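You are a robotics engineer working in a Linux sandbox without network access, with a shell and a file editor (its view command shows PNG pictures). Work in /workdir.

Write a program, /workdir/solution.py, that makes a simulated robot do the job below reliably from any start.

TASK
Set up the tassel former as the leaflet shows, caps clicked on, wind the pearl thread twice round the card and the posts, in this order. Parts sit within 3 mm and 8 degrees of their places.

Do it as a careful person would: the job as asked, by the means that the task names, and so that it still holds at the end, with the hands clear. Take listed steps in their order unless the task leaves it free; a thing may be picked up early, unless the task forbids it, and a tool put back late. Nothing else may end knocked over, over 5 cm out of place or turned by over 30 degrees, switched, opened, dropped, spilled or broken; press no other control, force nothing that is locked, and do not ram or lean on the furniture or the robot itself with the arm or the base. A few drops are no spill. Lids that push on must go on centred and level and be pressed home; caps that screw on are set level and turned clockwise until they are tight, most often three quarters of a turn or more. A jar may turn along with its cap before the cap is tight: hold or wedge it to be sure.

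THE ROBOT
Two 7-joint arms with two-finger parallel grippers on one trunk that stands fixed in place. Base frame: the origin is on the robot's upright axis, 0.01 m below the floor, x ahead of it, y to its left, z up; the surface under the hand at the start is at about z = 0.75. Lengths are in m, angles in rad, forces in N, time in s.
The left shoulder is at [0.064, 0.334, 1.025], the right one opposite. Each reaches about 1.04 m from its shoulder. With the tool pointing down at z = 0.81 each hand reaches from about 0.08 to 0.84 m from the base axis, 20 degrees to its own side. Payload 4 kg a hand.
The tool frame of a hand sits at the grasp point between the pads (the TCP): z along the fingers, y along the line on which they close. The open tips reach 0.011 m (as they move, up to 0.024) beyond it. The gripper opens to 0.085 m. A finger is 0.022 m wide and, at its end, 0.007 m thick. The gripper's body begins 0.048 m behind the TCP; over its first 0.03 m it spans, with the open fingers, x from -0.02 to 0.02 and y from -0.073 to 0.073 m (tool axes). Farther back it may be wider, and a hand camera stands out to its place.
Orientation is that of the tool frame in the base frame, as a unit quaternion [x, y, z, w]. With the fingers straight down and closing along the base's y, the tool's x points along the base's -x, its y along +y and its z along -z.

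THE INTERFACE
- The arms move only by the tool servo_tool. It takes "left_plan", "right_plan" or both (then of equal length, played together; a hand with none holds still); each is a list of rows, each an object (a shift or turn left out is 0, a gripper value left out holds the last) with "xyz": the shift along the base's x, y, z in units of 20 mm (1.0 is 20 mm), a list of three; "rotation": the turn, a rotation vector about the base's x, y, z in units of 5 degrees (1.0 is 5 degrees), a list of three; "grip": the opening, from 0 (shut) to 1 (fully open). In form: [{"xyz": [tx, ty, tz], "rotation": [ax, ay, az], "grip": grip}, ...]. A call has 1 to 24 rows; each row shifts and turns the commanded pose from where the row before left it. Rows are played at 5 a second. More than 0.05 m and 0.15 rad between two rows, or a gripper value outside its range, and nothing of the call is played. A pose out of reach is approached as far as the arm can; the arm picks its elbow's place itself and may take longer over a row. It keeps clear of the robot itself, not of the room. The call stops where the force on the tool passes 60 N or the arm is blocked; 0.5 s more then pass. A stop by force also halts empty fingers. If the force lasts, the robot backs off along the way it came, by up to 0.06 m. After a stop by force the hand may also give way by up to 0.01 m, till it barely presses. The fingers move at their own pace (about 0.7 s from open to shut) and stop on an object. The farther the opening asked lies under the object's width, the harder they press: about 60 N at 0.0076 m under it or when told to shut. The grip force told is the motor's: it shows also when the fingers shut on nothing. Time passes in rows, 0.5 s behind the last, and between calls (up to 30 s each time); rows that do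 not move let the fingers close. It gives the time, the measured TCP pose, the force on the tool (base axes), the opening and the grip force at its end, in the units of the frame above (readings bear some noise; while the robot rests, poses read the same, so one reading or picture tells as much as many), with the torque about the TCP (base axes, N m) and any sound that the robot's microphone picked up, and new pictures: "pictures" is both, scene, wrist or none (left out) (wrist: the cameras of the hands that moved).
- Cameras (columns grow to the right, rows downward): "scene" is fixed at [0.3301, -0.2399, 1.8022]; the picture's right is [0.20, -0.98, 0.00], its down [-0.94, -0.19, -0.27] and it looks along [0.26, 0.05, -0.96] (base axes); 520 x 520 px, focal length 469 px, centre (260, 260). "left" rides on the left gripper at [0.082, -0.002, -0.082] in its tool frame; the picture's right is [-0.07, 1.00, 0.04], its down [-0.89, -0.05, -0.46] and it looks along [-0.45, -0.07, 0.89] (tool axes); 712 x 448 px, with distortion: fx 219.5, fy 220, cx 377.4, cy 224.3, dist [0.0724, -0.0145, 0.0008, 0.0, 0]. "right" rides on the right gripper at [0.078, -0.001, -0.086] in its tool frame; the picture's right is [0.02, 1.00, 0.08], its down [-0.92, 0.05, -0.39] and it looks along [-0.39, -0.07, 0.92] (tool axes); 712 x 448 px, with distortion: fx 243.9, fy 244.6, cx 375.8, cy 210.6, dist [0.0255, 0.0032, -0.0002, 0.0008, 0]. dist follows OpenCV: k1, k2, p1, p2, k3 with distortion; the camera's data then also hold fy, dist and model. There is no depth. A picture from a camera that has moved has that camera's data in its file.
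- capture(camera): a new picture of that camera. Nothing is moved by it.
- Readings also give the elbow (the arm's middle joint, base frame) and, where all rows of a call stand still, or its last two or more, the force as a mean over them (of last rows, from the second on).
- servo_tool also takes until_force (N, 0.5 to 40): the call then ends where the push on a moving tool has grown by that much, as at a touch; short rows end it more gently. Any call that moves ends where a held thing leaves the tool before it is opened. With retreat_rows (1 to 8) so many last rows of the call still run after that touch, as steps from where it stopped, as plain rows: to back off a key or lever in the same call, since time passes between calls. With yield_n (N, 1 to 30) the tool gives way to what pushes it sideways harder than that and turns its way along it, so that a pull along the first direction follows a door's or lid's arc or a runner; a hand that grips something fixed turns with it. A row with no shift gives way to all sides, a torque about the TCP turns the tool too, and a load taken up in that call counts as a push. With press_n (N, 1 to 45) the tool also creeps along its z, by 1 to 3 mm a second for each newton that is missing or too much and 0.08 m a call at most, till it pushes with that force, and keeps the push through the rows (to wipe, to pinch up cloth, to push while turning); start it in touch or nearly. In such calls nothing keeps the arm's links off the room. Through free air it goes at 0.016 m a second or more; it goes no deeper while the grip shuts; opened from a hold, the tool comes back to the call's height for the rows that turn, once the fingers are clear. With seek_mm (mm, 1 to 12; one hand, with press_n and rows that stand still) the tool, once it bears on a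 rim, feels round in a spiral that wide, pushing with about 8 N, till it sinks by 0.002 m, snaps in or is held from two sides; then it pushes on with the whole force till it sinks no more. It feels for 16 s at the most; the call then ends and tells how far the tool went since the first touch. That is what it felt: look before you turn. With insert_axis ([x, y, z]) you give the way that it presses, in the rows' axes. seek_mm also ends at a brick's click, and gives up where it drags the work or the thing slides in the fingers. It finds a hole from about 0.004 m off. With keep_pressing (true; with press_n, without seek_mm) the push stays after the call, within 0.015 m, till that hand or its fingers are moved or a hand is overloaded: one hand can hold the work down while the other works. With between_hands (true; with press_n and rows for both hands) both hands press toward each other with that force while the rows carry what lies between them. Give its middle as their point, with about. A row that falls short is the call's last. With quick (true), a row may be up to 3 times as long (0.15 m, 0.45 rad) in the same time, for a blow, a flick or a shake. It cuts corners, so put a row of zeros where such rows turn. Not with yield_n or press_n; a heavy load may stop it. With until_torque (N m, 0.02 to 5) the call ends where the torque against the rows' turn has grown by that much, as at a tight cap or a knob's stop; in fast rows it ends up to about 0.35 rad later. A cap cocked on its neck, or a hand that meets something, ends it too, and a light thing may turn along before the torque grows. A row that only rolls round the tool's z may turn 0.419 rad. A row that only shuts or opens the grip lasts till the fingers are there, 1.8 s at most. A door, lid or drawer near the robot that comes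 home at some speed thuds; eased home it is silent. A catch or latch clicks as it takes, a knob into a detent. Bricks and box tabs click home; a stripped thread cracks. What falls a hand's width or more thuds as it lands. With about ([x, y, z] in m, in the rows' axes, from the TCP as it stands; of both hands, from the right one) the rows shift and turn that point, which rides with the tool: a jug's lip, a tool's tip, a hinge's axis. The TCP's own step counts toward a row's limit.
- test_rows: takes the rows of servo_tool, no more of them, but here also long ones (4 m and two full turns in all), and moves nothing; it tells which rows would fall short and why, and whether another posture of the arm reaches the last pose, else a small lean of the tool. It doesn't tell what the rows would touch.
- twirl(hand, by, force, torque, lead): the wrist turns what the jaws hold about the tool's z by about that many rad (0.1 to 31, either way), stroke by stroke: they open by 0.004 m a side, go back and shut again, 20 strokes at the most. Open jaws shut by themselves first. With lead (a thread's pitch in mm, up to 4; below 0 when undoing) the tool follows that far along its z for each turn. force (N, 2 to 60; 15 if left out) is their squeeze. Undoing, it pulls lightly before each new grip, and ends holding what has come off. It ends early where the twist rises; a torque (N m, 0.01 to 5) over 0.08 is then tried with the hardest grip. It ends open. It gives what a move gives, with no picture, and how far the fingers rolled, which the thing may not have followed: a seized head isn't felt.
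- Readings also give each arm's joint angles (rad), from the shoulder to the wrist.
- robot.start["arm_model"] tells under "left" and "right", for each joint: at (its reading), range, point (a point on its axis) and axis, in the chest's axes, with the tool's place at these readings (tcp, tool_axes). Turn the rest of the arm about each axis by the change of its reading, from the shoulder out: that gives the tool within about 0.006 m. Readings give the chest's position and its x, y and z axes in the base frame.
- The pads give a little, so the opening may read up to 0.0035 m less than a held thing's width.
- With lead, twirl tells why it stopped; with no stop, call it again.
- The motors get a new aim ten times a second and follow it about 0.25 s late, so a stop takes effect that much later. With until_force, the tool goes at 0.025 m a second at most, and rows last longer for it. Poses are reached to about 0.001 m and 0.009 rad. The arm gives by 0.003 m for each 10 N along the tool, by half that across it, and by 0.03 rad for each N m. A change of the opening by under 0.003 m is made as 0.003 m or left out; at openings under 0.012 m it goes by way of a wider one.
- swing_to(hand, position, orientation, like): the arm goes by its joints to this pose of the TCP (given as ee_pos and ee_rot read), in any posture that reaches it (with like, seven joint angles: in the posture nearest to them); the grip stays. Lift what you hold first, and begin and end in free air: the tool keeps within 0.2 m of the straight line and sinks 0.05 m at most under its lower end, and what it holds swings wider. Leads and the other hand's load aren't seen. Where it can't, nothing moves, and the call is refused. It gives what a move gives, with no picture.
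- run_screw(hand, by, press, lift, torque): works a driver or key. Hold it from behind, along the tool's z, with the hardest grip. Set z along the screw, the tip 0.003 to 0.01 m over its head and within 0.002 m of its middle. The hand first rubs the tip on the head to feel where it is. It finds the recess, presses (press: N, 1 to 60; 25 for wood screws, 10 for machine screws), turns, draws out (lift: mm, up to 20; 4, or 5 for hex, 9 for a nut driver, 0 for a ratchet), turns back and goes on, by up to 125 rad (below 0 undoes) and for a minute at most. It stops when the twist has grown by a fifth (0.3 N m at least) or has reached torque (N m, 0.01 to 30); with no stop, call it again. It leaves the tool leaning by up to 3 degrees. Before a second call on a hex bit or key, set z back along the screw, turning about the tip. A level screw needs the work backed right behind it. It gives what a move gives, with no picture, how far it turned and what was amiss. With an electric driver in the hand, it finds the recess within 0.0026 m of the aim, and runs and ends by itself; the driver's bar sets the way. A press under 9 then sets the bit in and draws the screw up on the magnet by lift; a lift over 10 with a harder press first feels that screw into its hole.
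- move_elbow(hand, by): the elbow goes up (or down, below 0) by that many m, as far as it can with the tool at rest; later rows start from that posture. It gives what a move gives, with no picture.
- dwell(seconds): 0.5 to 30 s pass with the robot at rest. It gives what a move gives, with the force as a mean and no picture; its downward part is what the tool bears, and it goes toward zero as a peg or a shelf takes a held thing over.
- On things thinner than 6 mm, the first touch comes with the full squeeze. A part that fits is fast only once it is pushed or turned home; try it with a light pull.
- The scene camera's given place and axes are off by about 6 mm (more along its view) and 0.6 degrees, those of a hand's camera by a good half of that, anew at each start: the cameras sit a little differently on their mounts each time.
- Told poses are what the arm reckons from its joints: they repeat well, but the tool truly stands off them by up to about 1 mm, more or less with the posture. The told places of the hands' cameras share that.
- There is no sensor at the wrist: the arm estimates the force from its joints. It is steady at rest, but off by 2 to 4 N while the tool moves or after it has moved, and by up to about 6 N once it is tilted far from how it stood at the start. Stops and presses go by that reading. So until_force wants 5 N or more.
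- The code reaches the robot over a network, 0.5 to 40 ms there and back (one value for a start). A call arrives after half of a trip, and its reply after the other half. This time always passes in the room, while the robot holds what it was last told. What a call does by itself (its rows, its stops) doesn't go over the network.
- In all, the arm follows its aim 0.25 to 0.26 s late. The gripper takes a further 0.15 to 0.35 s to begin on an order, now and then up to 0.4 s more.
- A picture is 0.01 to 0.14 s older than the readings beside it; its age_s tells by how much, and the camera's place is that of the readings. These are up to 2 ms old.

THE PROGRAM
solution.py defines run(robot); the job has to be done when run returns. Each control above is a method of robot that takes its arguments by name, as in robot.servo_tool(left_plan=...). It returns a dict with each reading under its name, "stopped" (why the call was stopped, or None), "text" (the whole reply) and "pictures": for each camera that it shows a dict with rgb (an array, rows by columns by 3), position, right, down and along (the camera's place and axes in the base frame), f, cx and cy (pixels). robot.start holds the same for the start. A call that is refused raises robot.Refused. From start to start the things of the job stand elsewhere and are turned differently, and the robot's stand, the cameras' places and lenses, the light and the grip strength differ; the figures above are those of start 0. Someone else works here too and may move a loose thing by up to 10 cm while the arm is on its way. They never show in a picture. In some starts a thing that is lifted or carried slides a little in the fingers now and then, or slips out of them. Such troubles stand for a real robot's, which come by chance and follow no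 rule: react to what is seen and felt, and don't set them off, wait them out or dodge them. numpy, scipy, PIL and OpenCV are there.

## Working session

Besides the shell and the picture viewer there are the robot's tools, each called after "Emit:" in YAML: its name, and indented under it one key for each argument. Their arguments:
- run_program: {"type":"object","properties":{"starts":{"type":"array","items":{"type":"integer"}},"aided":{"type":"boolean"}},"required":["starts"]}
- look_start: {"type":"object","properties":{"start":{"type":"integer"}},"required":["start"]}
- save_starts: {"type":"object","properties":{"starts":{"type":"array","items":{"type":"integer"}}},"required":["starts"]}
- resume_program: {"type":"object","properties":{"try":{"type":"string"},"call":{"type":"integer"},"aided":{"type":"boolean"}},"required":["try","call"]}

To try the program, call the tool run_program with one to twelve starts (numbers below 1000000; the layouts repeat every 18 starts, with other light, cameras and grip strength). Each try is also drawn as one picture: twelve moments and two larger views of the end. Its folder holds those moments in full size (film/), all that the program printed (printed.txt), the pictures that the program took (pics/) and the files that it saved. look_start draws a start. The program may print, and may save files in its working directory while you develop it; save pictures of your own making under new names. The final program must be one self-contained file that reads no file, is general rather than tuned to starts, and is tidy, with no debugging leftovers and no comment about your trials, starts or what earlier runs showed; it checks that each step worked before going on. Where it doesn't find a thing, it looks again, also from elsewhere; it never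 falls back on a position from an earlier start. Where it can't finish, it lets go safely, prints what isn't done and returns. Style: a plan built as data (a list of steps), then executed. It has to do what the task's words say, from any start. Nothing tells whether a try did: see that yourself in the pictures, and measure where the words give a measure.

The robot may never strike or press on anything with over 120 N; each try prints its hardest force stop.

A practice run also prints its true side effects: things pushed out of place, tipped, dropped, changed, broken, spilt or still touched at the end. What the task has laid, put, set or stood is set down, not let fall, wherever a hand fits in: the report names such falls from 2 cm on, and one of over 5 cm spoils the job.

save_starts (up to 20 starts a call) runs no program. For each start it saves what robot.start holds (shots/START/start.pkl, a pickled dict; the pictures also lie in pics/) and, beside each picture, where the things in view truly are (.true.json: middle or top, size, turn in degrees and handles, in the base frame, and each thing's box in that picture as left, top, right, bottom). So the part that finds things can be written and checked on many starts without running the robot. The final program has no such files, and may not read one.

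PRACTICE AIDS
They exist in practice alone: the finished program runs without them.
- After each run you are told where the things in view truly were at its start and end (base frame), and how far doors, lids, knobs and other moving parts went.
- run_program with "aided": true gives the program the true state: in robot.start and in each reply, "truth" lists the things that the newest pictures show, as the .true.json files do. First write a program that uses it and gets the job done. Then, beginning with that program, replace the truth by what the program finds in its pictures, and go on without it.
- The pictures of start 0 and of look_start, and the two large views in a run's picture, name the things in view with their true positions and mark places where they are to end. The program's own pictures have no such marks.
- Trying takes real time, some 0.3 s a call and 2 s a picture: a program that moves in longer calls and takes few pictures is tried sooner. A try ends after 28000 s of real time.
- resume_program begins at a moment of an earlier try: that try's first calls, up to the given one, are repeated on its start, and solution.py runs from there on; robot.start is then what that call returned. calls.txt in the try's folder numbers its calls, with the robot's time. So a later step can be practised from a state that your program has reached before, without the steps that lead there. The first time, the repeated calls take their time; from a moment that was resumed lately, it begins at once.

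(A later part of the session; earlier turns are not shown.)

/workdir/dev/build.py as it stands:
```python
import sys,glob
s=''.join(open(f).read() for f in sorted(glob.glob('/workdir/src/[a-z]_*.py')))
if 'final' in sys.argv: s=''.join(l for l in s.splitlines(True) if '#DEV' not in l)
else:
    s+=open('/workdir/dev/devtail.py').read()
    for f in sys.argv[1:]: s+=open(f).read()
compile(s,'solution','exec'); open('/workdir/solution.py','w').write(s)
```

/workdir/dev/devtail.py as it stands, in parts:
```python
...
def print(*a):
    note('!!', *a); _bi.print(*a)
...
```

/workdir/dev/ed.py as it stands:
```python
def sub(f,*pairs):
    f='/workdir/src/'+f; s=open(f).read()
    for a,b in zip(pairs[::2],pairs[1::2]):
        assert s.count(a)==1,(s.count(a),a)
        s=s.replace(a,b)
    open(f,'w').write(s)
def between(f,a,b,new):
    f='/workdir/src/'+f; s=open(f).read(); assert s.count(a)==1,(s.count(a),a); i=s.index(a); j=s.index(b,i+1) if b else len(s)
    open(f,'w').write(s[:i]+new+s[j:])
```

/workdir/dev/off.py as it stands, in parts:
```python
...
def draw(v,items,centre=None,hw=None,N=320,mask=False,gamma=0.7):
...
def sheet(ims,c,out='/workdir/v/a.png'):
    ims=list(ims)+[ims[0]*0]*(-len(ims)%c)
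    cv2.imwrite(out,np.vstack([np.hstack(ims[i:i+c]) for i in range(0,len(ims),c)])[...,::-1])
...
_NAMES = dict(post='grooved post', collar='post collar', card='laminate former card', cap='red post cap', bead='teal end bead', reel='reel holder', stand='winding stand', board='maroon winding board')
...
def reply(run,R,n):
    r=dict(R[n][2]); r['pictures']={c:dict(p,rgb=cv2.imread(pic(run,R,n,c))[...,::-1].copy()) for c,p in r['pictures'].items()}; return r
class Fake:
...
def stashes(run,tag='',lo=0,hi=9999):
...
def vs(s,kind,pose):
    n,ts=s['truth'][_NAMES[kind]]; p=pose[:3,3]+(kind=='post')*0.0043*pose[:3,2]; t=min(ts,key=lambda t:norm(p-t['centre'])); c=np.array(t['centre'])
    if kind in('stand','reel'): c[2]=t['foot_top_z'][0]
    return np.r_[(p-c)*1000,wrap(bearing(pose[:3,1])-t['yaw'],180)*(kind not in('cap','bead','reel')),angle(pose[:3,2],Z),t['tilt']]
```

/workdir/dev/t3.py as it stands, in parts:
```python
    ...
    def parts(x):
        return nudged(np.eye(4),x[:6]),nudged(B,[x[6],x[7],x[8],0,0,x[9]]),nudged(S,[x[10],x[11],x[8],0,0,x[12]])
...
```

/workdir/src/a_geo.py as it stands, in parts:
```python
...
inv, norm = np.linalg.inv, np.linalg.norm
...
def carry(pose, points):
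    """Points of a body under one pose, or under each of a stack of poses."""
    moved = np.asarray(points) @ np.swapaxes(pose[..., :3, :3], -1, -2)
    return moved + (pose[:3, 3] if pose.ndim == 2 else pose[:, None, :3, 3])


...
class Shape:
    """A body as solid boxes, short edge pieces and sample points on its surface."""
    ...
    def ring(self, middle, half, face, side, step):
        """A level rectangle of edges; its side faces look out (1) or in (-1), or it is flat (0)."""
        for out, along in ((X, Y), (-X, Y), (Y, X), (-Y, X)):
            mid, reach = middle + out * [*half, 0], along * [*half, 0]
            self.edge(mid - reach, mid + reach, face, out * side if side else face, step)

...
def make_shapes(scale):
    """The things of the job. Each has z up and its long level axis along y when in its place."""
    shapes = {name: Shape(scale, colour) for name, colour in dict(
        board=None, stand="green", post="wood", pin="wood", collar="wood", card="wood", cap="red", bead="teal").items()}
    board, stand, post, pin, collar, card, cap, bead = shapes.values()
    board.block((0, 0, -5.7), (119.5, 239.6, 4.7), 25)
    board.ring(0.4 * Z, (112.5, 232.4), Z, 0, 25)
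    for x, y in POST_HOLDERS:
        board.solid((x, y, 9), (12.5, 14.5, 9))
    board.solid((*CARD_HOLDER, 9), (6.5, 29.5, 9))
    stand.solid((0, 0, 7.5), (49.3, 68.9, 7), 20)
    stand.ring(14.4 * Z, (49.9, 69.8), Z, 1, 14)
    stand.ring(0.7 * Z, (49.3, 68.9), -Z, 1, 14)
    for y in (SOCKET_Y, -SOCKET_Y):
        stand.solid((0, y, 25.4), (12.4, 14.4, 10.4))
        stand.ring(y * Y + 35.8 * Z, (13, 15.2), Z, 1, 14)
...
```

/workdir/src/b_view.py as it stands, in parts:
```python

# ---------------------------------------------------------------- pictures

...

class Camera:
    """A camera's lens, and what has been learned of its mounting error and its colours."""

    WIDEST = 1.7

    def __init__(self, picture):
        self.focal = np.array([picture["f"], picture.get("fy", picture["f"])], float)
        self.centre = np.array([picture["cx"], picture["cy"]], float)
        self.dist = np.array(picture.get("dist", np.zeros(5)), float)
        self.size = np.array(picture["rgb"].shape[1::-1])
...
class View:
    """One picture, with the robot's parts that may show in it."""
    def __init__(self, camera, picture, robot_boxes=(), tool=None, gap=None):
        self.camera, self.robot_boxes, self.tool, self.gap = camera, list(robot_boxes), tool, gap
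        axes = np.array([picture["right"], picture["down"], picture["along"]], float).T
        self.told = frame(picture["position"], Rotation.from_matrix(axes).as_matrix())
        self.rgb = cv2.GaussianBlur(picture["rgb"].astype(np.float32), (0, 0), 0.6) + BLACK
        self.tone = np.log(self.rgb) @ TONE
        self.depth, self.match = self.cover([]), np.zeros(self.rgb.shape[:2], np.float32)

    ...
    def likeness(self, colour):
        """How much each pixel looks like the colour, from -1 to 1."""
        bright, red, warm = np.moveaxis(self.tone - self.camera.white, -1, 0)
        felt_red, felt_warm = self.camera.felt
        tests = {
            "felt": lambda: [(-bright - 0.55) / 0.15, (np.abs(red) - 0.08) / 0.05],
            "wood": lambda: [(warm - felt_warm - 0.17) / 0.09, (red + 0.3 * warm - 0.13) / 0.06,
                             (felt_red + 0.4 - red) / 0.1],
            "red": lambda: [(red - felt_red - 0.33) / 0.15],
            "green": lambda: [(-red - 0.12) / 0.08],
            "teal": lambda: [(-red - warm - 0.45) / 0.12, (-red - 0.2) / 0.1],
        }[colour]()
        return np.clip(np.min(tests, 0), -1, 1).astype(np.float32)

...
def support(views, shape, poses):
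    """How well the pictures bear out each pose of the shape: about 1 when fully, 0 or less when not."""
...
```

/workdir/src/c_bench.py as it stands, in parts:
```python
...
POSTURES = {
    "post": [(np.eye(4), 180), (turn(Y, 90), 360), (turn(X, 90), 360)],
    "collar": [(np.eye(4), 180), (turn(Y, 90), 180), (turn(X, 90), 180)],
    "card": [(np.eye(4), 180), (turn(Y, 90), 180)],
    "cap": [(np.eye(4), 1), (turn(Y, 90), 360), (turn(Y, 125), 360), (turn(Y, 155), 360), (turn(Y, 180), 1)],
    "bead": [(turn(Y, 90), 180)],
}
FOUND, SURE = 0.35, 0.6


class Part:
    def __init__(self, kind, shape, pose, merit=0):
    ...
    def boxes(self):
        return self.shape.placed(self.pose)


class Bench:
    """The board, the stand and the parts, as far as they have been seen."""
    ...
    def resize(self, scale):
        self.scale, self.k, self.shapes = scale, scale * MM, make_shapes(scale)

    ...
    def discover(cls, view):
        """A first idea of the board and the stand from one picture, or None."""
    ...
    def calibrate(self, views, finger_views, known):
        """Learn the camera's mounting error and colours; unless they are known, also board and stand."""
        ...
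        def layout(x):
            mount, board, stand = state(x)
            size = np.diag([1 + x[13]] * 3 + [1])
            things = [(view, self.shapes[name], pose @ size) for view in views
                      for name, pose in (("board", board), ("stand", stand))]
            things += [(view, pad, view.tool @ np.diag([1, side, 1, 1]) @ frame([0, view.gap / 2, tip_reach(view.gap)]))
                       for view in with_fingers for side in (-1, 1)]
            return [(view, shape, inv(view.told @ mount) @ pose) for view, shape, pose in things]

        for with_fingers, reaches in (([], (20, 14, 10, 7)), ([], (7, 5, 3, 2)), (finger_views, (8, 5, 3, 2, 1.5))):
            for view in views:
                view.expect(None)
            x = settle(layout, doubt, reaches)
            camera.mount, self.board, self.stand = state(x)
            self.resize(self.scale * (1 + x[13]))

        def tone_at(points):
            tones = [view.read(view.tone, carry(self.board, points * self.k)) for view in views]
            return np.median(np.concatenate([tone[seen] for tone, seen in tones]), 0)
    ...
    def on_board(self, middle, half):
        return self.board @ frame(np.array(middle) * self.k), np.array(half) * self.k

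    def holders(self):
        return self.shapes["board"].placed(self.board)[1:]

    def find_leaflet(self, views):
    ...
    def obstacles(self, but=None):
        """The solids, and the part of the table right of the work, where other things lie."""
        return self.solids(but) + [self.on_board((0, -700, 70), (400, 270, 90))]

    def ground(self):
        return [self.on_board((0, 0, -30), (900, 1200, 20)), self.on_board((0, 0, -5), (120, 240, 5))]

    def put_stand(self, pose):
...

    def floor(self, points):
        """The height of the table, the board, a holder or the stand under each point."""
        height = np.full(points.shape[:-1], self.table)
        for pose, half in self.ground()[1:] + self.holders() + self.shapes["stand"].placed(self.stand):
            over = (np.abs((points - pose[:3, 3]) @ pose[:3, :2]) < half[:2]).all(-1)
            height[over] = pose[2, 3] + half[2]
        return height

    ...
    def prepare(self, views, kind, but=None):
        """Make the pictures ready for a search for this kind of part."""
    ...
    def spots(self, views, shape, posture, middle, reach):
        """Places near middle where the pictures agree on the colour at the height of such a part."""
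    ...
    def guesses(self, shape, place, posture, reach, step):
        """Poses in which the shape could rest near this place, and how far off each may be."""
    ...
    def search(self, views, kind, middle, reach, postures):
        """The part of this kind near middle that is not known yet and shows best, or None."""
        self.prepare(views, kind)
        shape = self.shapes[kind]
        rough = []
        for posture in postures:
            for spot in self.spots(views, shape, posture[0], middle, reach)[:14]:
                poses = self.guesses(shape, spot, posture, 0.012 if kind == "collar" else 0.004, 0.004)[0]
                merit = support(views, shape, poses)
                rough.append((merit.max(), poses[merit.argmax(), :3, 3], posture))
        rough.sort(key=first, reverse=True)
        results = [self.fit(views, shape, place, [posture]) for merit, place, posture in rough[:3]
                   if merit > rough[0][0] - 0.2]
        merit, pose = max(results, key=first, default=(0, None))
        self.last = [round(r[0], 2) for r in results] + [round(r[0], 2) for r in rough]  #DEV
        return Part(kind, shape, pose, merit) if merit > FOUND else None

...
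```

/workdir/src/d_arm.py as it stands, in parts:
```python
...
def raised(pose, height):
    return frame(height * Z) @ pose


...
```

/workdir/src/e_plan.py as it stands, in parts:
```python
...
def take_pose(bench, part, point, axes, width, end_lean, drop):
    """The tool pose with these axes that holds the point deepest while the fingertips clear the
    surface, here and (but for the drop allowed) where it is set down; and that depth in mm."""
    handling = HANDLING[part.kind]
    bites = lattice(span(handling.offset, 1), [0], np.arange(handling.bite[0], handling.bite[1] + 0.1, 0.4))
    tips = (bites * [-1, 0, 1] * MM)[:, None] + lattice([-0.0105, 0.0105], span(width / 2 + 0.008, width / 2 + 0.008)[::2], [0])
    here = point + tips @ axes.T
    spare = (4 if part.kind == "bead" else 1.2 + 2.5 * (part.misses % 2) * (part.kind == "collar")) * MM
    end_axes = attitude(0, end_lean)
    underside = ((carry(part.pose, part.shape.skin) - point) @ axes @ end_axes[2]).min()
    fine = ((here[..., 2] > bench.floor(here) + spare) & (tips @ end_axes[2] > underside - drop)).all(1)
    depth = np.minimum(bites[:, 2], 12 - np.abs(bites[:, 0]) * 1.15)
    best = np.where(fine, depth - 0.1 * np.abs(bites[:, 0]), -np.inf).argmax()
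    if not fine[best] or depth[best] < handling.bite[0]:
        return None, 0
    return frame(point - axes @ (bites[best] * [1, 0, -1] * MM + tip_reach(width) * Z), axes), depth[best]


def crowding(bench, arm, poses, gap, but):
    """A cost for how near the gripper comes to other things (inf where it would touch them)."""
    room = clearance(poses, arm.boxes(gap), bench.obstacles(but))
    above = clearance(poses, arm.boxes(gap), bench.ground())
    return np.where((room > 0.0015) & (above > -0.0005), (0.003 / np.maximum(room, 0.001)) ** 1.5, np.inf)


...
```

```bash
cd /workdir/dev && cat t17.py; python3 - <<'EOF'
from ed import *
sub('b_view.py','''[(warm - felt_warm - 0.17) / 0.09, (red + 0.3 * warm - 0.13) / 0.06,''','''[(warm - red * felt_warm / felt_red - 0.055) / 0.045, (red + 0.3 * warm - 0.13) / 0.06,''')
EOF
cat > t27.py <<'EOF'
from off import *
from off import _NAMES
ims=[]
for run in sys.argv[1:]:
  for s,job,V,part in stashes(run,'survey'):
    b=job.bench; b.parts=[p for p in b.parts if p.kind!='collar']; b.prepare(V,'collar')
    v=V[1]; ims.append(cv2.resize(draw(v,[])[:300],None,fx=.5,fy=.5,interpolation=3)); r=v.rgb; v.rgb=np.repeat((v.match[...,None]+1)*127,3,2); ims.append(cv2.resize(draw(v,[])[:300],None,fx=.5,fy=.5,interpolation=3)); v.rgb=r
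sheet(ims,4)
EOF
python3 t27.py 013_15 013_10 013_11 011_8 012_14 012_3 012_5 013_17 013_16 013_18
```

```text
from off import *
from off import _NAMES
ims=[]
for run in sys.argv[2:]:
  kind=sys.argv[1]
  for s,job,V,part in stashes(run,'survey'):
    b=job.bench; R=Fake(run).R; ts=[t for x in R[:s['n']+1] for t in x[2].get('truth',[]) if t['name']==_NAMES[kind] and 'centre' in t]; t=ts[0]; T=tpose(t)
    b.prepare(V,kind); print(run,t['centre'],t['yaw'],carry(inv(b.board),T[:3,3])/b.k,support(V,b.shapes[kind],T[None]),np.array([support([v],b.shapes[kind],T[None])[0] for v in V]))
    p=b.search(V,kind,b.board[:3,3],0.42,POSTURES[kind][:1]); print(np.array(b.last))
    if run==sys.argv[2]: ims+=[draw(v,[(b.shapes[kind],T)],T[:3,3],.06,200) for v in V]
sheet(ims,8)
```

View /workdir/v/a.png

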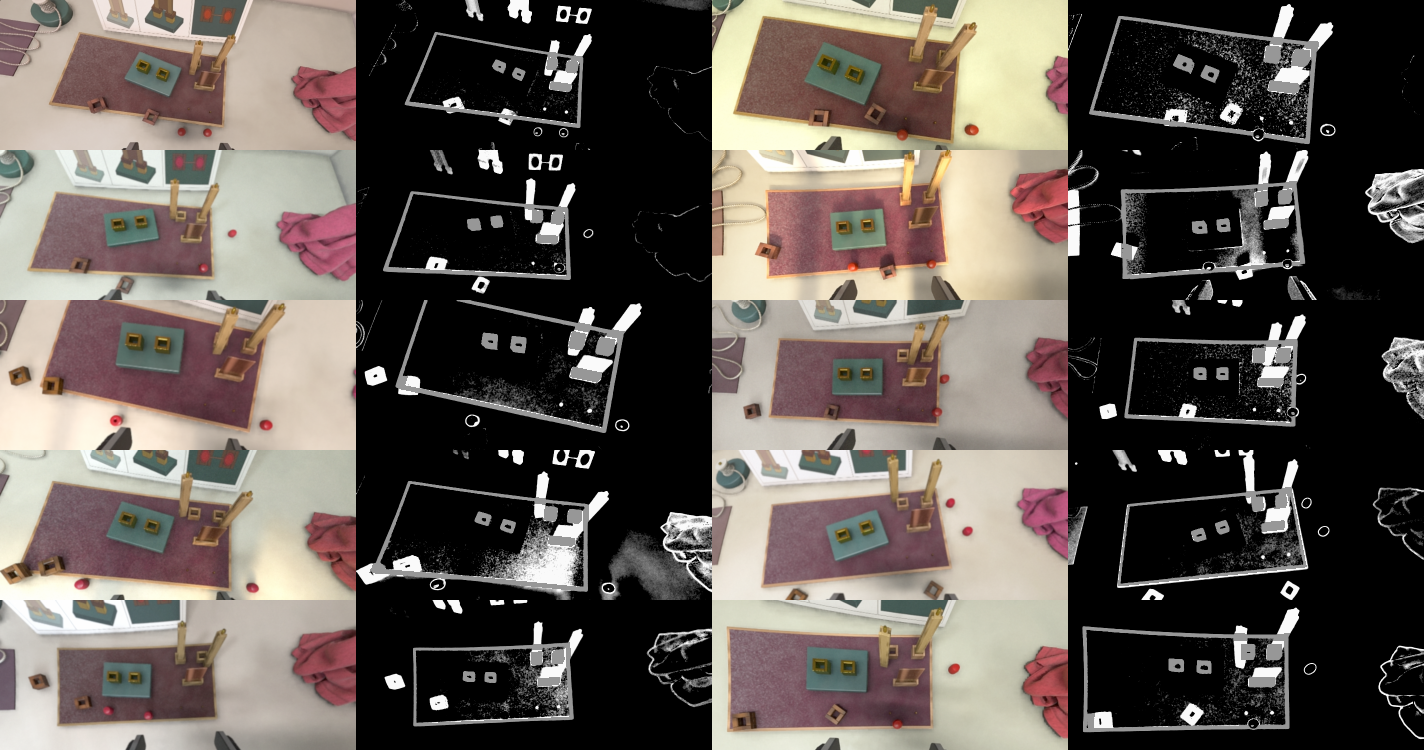

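```bash
cd /workdir/dev && python3 - <<'EOF'
from ed import *
sub('b_view.py','''[(warm - red * felt_warm / felt_red - 0.055) / 0.045, (red + 0.3 * warm - 0.13) / 0.06,
                             (felt_red + 0.4 - red) / 0.1],''','''[standing_out(warm - red * felt_warm / felt_red), (red + 0.3 * warm - 0.13) / 0.06,
                             (felt_red + 0.4 - red) / 0.1],''',
'''class Camera:
''','''def standing_out(tint):
    """How clearly each pixel is more tinted than the light around it accounts for."""
    around = cv2.medianBlur(np.uint8(np.clip(tint, 0, 0.11) * 2000), 101) / 2000
    return (tint - 1.3 * around - 0.055) / (0.045 + 0.4 * around)


class Camera:
''')
EOF
cat > t29.py <<'EOF'
# replay the survey on recorded pictures
from off import *
from off import _NAMES
import off
runs=sys.argv[1:]
for run in runs:
  for s,job,V,part in stashes(run,'survey'):
    R=Fake(run).R; cam=V[0].camera; cam.__init__(reply(run,R,0)['pictures']['right'])
    n=V[1].n+2; p=reply(run,R,n)['pictures']['right']; F=[copy.copy(V[1]),View(cam,p,[],V[1].tool,R[n][2]['right_finger_gap'])]
    b=Bench.discover(V[0]); k0=b.scale; b.calibrate(V,F,False); b.find_leaflet(V); o=[]
    b.parts.append(Part("card", b.shapes["card"], raised(b.holders()[2][0], 32 * b.k)))
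    for kind in ("post", "post", "cap", "cap", "collar", "collar",'post','cap','collar')*(not os.environ.get('C')):
        off.FOUND=0; part = b.search(V, kind, b.board[:3, 3], 0.42, POSTURES[kind][:1]); e=part and norm(vs(s,kind,part.pose)[:3])
        o.append('%.2f%s'%(part.merit,'' if e<3 else '(%d)'%e) if part else '-'); b.parts+=[part] if part and len(o)<7 else []
    print(run,'%.2f %.3f/%.3f'%(k0,b.scale,s['truth'][_NAMES['board']][1][0]['size'][0]/.48),vs(s,'stand',b.stand)[:3].round(1),*o,getattr(b,'tried',''),flush=True)
EOF
python3 t29.py 013_{3,4,5,9,10,11,12,13,15,16} > /tmp/a.txt & python3 t29.py 013_{17,18} 012_{0,1,6,7,14} 011_{2,8}; wait; cat /tmp/a.txt
```

```text
Traceback (most recent call last):
  File "/workdir/dev/t29.py", line 9, in <module>
    n=V[1].n+2; p=reply(run,R,n)['pictures']['right']; F=[copy.copy(V[1]),View(cam,p,[],V[1].tool,R[n][2]['right_finger_gap'])]
                                                                                                  ~~~~~~~^^^^^^^^^^^^^^^^^^^^
KeyError: 'right_finger_gap'
Traceback (most recent call last):
  File "/workdir/dev/t29.py", line 9, in <module>
    n=V[1].n+2; p=reply(run,R,n)['pictures']['right']; F=[copy.copy(V[1]),View(cam,p,[],V[1].tool,R[n][2]['right_finger_gap'])]
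                                                                                                  ~~~~~~~^^^^^^^^^^^^^^^^^^^^
KeyError: 'right_finger_gap'
```

```bash
cd /workdir/dev && sed -i "s/R\[n\]\[2\]\['right_finger_gap'\]/R[n-1][2]['right_finger_gap']/" t29.py; time (python3 t29.py 013_{3,4,5,9,10,11,12,13,15,16} > /tmp/a.txt & python3 t29.py 013_{17,18} 012_{0,1,6,7,14} 011_{2,8}; wait); cat /tmp/a.txt
```

```text
013_17 0.93 0.896/0.925 [ 1.  -0.9 -0.1] 0.88 0.72 1.18 1.12 0.96 0.90 0.47 0.59 0.29(259) 
013_18 0.95 0.929/0.927 [ 0.4  0.2 -1.3] 0.88 0.85 1.18 1.17 0.86 0.73 0.55 0.53 0.40 
012_0 0.95 0.926/0.927 [ 0.5  0.5 -2. ] 0.76 0.74 1.02 0.95 0.84 0.67 0.45 0.49 0.39 
012_1 0.99 0.953/0.952 [-0.5 -0.2 -0.9] 0.91 0.81 1.03 0.95 0.72 0.71 0.59 0.51 0.38 
012_6 0.95 0.957/0.956 [-0.2  0.4 -1.4] 0.74 0.72 1.11 1.10 0.89 0.88 0.44 0.44 0.40(122) 
012_7 0.97 0.935/0.935 [ 0.7  1.1 -0.7] 0.74 0.71 1.08 1.07 0.99 0.70 0.44 0.54 0.47 
012_14 0.97 0.946/0.946 [ 0.6 -0.4 -1.3] 0.71 0.70 1.02 0.77 0.92 0.78 0.47 - 0.45 
011_2 0.93 0.944/0.942 [-0.3 -0.6 -0.6] 0.79 0.71 1.04 1.03 0.95 0.89 0.50 0.46 0.43 
011_8 1.01 0.991/0.990 [0.6 0.  0.4] 0.83 0.78 1.13 1.00 0.83 0.76 0.52 0.49 0.41(134) 
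013_3 0.95 0.955/0.956 [ 0.1  0.3 -0.9] 0.71 0.66 1.10 0.96 0.94 0.68 0.36(167) 0.55 0.34 
013_4 1.01 0.984/0.983 [ 0.4  0.  -0.8] 0.80 0.73 1.05 0.89 0.76 0.74 0.48 0.59(449) 0.39(156) 
013_5 1.03 0.983/0.983 [ 0.4  0.9 -0.7] 0.88 0.89 0.92 0.86 0.82 0.74 0.45 0.48 0.36 
013_9 0.95 0.981/0.981 [ 0.3 -0.1 -1. ] 0.75 0.71 1.04 1.00 0.98 0.62 0.43 0.48 0.46 
013_10 1.05 0.976/0.975 [-0.7  1.1 -0.9] 0.81 0.79 1.12 0.94 0.65 0.58 0.50 - 0.38 
013_11 0.93 0.947/0.948 [ 0.  -0.  -0.7] 0.85 0.75 0.98 0.91 0.63 0.47 0.43 0.36 0.23(222) 
013_12 0.97 0.982/0.981 [ 0.3 -0.  -0.6] 0.77 0.74 1.11 1.11 1.04 0.63 0.43 0.47 0.51 
013_13 0.97 0.975/0.977 [-0.9 -1.7 -0.1] 0.82 0.80 1.17 0.77 0.80 0.60 0.46 0.48 0.29 
013_15 0.91 0.941/0.938 [ 0.8  0.2 -1.1] 0.88 0.71 1.08 1.08 0.62 0.51 0.49 - 0.19(241) 
013_16 0.95 0.930/0.931 [-0.8 -0.7 -0.6] 0.75 0.64 1.19 1.08 0.93 0.83 0.36 0.46 0.44 
real	8m12.561s
user	15m34.432s
sys	0m3.669s
```

```bash
cd /workdir/dev && python3 - <<'EOF'
from ed import *
sub('a_geo.py','''    shapes = {name: Shape(scale, colour) for name, colour in dict(
        board=None, stand="green", post="wood", pin="wood", collar="wood", card="wood", cap="red", bead="teal").items()}
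    board, stand, post, pin, collar, card, cap, bead = shapes.values()
''','''    colours = dict(board=None, felt=None, stand="green", post="wood", pin="wood", collar="wood", card="wood",
                   cap="red", bead="teal")
    shapes = {name: Shape(scale, colour) for name, colour in colours.items()}
    board, felt, stand, post, pin, collar, card, cap, bead = shapes.values()
''','''    board.ring(0.4 * Z, (112.5, 232.4), Z, 0, 25)
''','''    for shape in (board, felt):
        shape.ring(0.4 * Z, (112.5, 232.4), Z, 0, 25)
''')
sub('c_bench.py','''for name, pose in (("board", board), ("stand", stand))]''','''for name, pose in ((edges, board), ("stand", stand))]''',
'''        for with_fingers, reaches in (([], (20, 14, 10, 7)), ([], (7, 5, 3, 2)), (finger_views, (8, 5, 3, 2, 1.5))):
''','''        for edges, with_fingers, reaches in (("felt", [], (20, 14, 10, 7)), ("board", [], (5, 4, 3, 2)),
                                             ("board", finger_views, (8, 5, 3, 2, 1.5))):
''',
'''        shape = self.shapes[kind]
        rough = []
        for posture in postures:
            for spot in self.spots(views, shape, posture[0], middle, reach)[:14]:
                poses = self.guesses(shape, spot, posture, 0.012 if kind == "collar" else 0.004, 0.004)[0]
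                merit = support(views, shape, poses)
                rough.append((merit.max(), poses[merit.argmax(), :3, 3], posture))
        rough.sort(key=first, reverse=True)
''','''        shape, rough = self.shapes[kind], []

        def is_new(place):
            return (carry(inv(self.board), place)[1] > -OTHER_THINGS * self.k
                    and all(norm(place - part.place) > 0.012 for part in self.parts if part.kind == kind))

        for posture in postures:
            for spot in list(filter(is_new, self.spots(views, shape, posture[0], middle, reach)))[:14]:
                poses = self.guesses(shape, spot, posture, 0.012 if kind == "collar" else 0.004, 0.004)[0]
                merit = support(views, shape, poses)
                rough.append((merit.max(), poses[merit.argmax(), :3, 3], posture))
        rough = sorted((guess for guess in rough if is_new(guess[1])), key=first, reverse=True)
''','''max(results, key=first, default=(0, None))''','''max((result for result in results if is_new(result[1][:3, 3])), key=first, default=(0, None))''',
'''FOUND, SURE = 0.35, 0.6
''','''FOUND, SURE = 0.35, 0.6
# How far right of the board's middle the things that are not of this job begin, in mm.
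OTHER_THINGS = 430
''','self.on_board((0, -700, 70), (400, 270, 90))','self.on_board((0, -OTHER_THINGS - 270, 70), (400, 270, 90))')
EOF
time (C=1 python3 t29.py 013_{3,4,5,9,10,11,12,13,15,16} > /tmp/a.txt & C=1 python3 t29.py 013_{17,18} 012_{0,1,6,7,14} 011_{2,8}; wait); cat /tmp/a.txt
sed -n '/== cap clicked on the right/,/== cap clicked on the left/p' ../runs/013_start9/log.txt | grep -v -E "register|SEATED" | head -16 | cut -c1-140;  sed -n '/== collar on the left/,/== card/p' ../runs/013_start16/log.txt | grep -v -E "register|SEATED" | head -9 | cut -c1-140
```

```text
013_17 0.93 0.926/0.925 [ 0.5  0.1 -1.8] 
013_18 0.95 0.929/0.927 [ 0.4  0.2 -1.3] 
012_0 0.95 0.926/0.927 [ 0.5  0.5 -2. ] 
012_1 0.99 0.953/0.952 [-0.5 -0.2 -0.9] 
012_6 0.95 0.957/0.956 [-0.2  0.4 -1.4] 
012_7 0.97 0.935/0.935 [ 0.7  1.1 -0.7] 
012_14 0.97 0.946/0.946 [ 0.6 -0.4 -1.3] 
011_2 0.93 0.944/0.942 [-0.2 -0.6 -0.6] 
011_8 1.01 0.991/0.990 [0.6 0.  0.4] 
013_3 0.95 0.955/0.956 [ 0.1  0.3 -0.9] 
013_4 1.01 0.984/0.983 [ 0.4  0.  -0.8] 
013_5 1.03 0.983/0.983 [ 0.4  0.9 -0.7] 
013_9 0.95 0.981/0.981 [ 0.3 -0.1 -0.9] 
013_10 1.05 0.976/0.975 [-0.7  1.1 -0.9] 
013_11 0.93 0.947/0.948 [ 0.  -0.  -0.6] 
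013_12 0.97 0.982/0.981 [ 0.3 -0.  -0.5] 
013_13 0.97 0.975/0.977 [-0.9 -1.7 -0.1] 
013_15 0.91 0.941/0.938 [ 0.8  0.2 -1.1] 
013_16 0.95 0.931/0.931 [-0.8 -0.7 -0.7] 
#181 == cap clicked on the right post
#189 inspect cap [0.99 0.99 0.86 0.85 0.88] <0.4 -0.2 -1.0 y-0 t6/0>
#189  plan True right 1.53 [-1.34 5.0 -4.5] 9.5 37.5 0
#191  over <0.5 -0.1 -1.0 y-0 t6/0> [0.80]
#192 !! cap clicked on the right post: the fingers met something on their way to the cap
#207 inspect cap [1.09 1.11 0.96 0.93 0.99] <-0.5 -0.1 -0.8 y-0 t5/0>
#207  plan True right 1.33 [88.4 10.0 0.01] 14.7 37.5 0
#209  over <-0.3 -0.3 -0.8 y-0 t5/0> [0.97]
#210 !! cap clicked on the right post: the fingers met something on their way to the cap
#226 inspect cap [1.09 1.12 1.05 1.04 1.00] <-0.5 -0.1 -1.0 y-0 t5/0>
#226  plan True right 1.70 [81.9 30.0 0.01] 35.1 37.5 0
#229  over <-0.4 -0.2 -1.0 y-0 t5/0> [0.91]
#231  gap 22.5 23.5 [0.06 -0.59 0.77]
#236 watch [-0.14 0.11 0.23] [-28.1 61.8 0.10] 0.41
#237  held [0.66 -0.06 -1.30] [0.40 1.52 -0.03] <0.3 -0.1 -0.1 y-0 t2/5> [0.74 0.45]
#239  lower [0 0] 6 left 3.5 entry 8.8 [0.25 -0.03] [0.00 -2.5 2.0]
#115 == collar on the left post
#120 inspect collar [0.97] <-0.4 0.1 -1.6 y0 t2/0>
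#120  plan True right 1.72 [109.5 40.0 -0.26] 38.0 48.6 0
#125  over <34.9 3.1 -1.6 y-2 t2/0> [-0.28]
#125 !! collar on the left post: the collar is no longer under the hand
#137 inspect collar [-0.56] <102.2 9.7 -0.3 y-88 t0/0>
#137  search [0.79 0.55 0.26 0.22 -0.07] <-0.0 0.3 -0.3 y-0 t1/0>
#142 inspect collar [0.94] <-0.2 -0.2 -0.3 y-0 t2/0>
#142  plan True left 3.2 [23.9 30.0 0.21] 32.2 44.9 0
real	1m53.774s
user	3m39.710s
sys	0m2.384s
```

```bash
cd /workdir/dev && python3 - <<'EOF'
from off import *
R=Fake('013_9').R
for n in (190,192,208,210,228,230):
    name,kw,r=R[n]; rows=kw.get('right_plan',[]); print(n,name,len(rows),(sum(np.array(x['xyz']) for x in rows)*20),np.array(r['right_ee_pos'])*1000,r['right_ft_force'],r['right_finger_gap'],str(r['stopped'])[:150],np.array(r['right_joint angles']))
for s,job,V,part in stashes('013_9','plan cap',0,230): print(job.bench.table,part.place*1000)
EOF
```

```text
190 servo_tool 7 [  0.35   5.96 -34.44] [ 497.8 -330.2  800.9] [-1.3, -1.1, 0.3] 0.0376 None [-0.68  1.12 -1.32  1.92  1.31  1.24 -1.18]
192 servo_tool 8 [ -0.32   0.65 -39.84] [ 497.6 -329.6  767.4] [-1.9, -0.6, 1.2] 0.0376 stopped in row 8 (right hand): the force on the tool changed by as much as was asked; the commanded pose now lies on the row's line, as far along as t [-0.65  1.17 -1.27  1.94  1.4   1.21 -1.23]
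208 servo_tool 20 [  2.72   2.64 -33.6 ] [ 560.9 -489.1  801. ] [-0.4, -2.5, 0.9] 0.0372 None [-0.99  1.4  -1.53  1.45  1.24  1.48  1.1 ]
210 servo_tool 9 [ -0.26  -0.97 -40.8 ] [ 560.8 -489.5  764.3] [-1.0, -1.4, 2.2] 0.0372 stopped in row 9 (right hand): the force on the tool changed by as much as was asked; the commanded pose now lies on the row's line, as far along as t [-0.99  1.44 -1.48  1.46  1.27  1.42  1.1 ]
228 servo_tool 3 [ 0.15 -0.01 -2.05] [ 560.7 -492.4  802.5] [0.3, -1.7, 2.0] 0.0376 None [-1.11  1.55 -1.65  1.33  1.08  1.47  1.22]
230 servo_tool 9 [ -0.76  -0.31 -41.47] [ 560.1 -492.5  761.5] [-0.8, -2.7, 4.9] 0.0376 None [-1.12  1.6  -1.59  1.34  1.11  1.41  1.24]
0.7335287706951266 [ 498.39 -331.16  742.  ]
0.7335614155275312 [ 560.46 -488.1   742.25]
0.7335309757909789 [ 560.51 -488.14  742.  ]
```

```bash
cd /workdir/dev && python3 - <<'EOF'
from ed import *
sub('c_bench.py','''    def ground(self):
        return [self.on_board((0, 0, -30), (900, 1200, 20)), self.on_board((0, 0, -5), (120, 240, 5))]
''','''    def ground(self, wider=0):
        """The table and the board as boxes, the board wider by some mm."""
        return [self.on_board((0, 0, -30), (900, 1200, 20)), self.on_board((0, 0, -5), (120 + wider, 240 + wider, 5))]
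''','def floor(self, points):','def floor(self, points, wider=0):','in self.ground()[1:] +','in self.ground(wider)[1:] +')
sub('e_plan.py','bench.floor(here) + spare','bench.floor(here, 2.5) + spare','arm.boxes(gap), bench.ground())','arm.boxes(gap), bench.ground(2.5))')
EOF
cd .. && python3 dev/build.py
```

```text
(no output)
```

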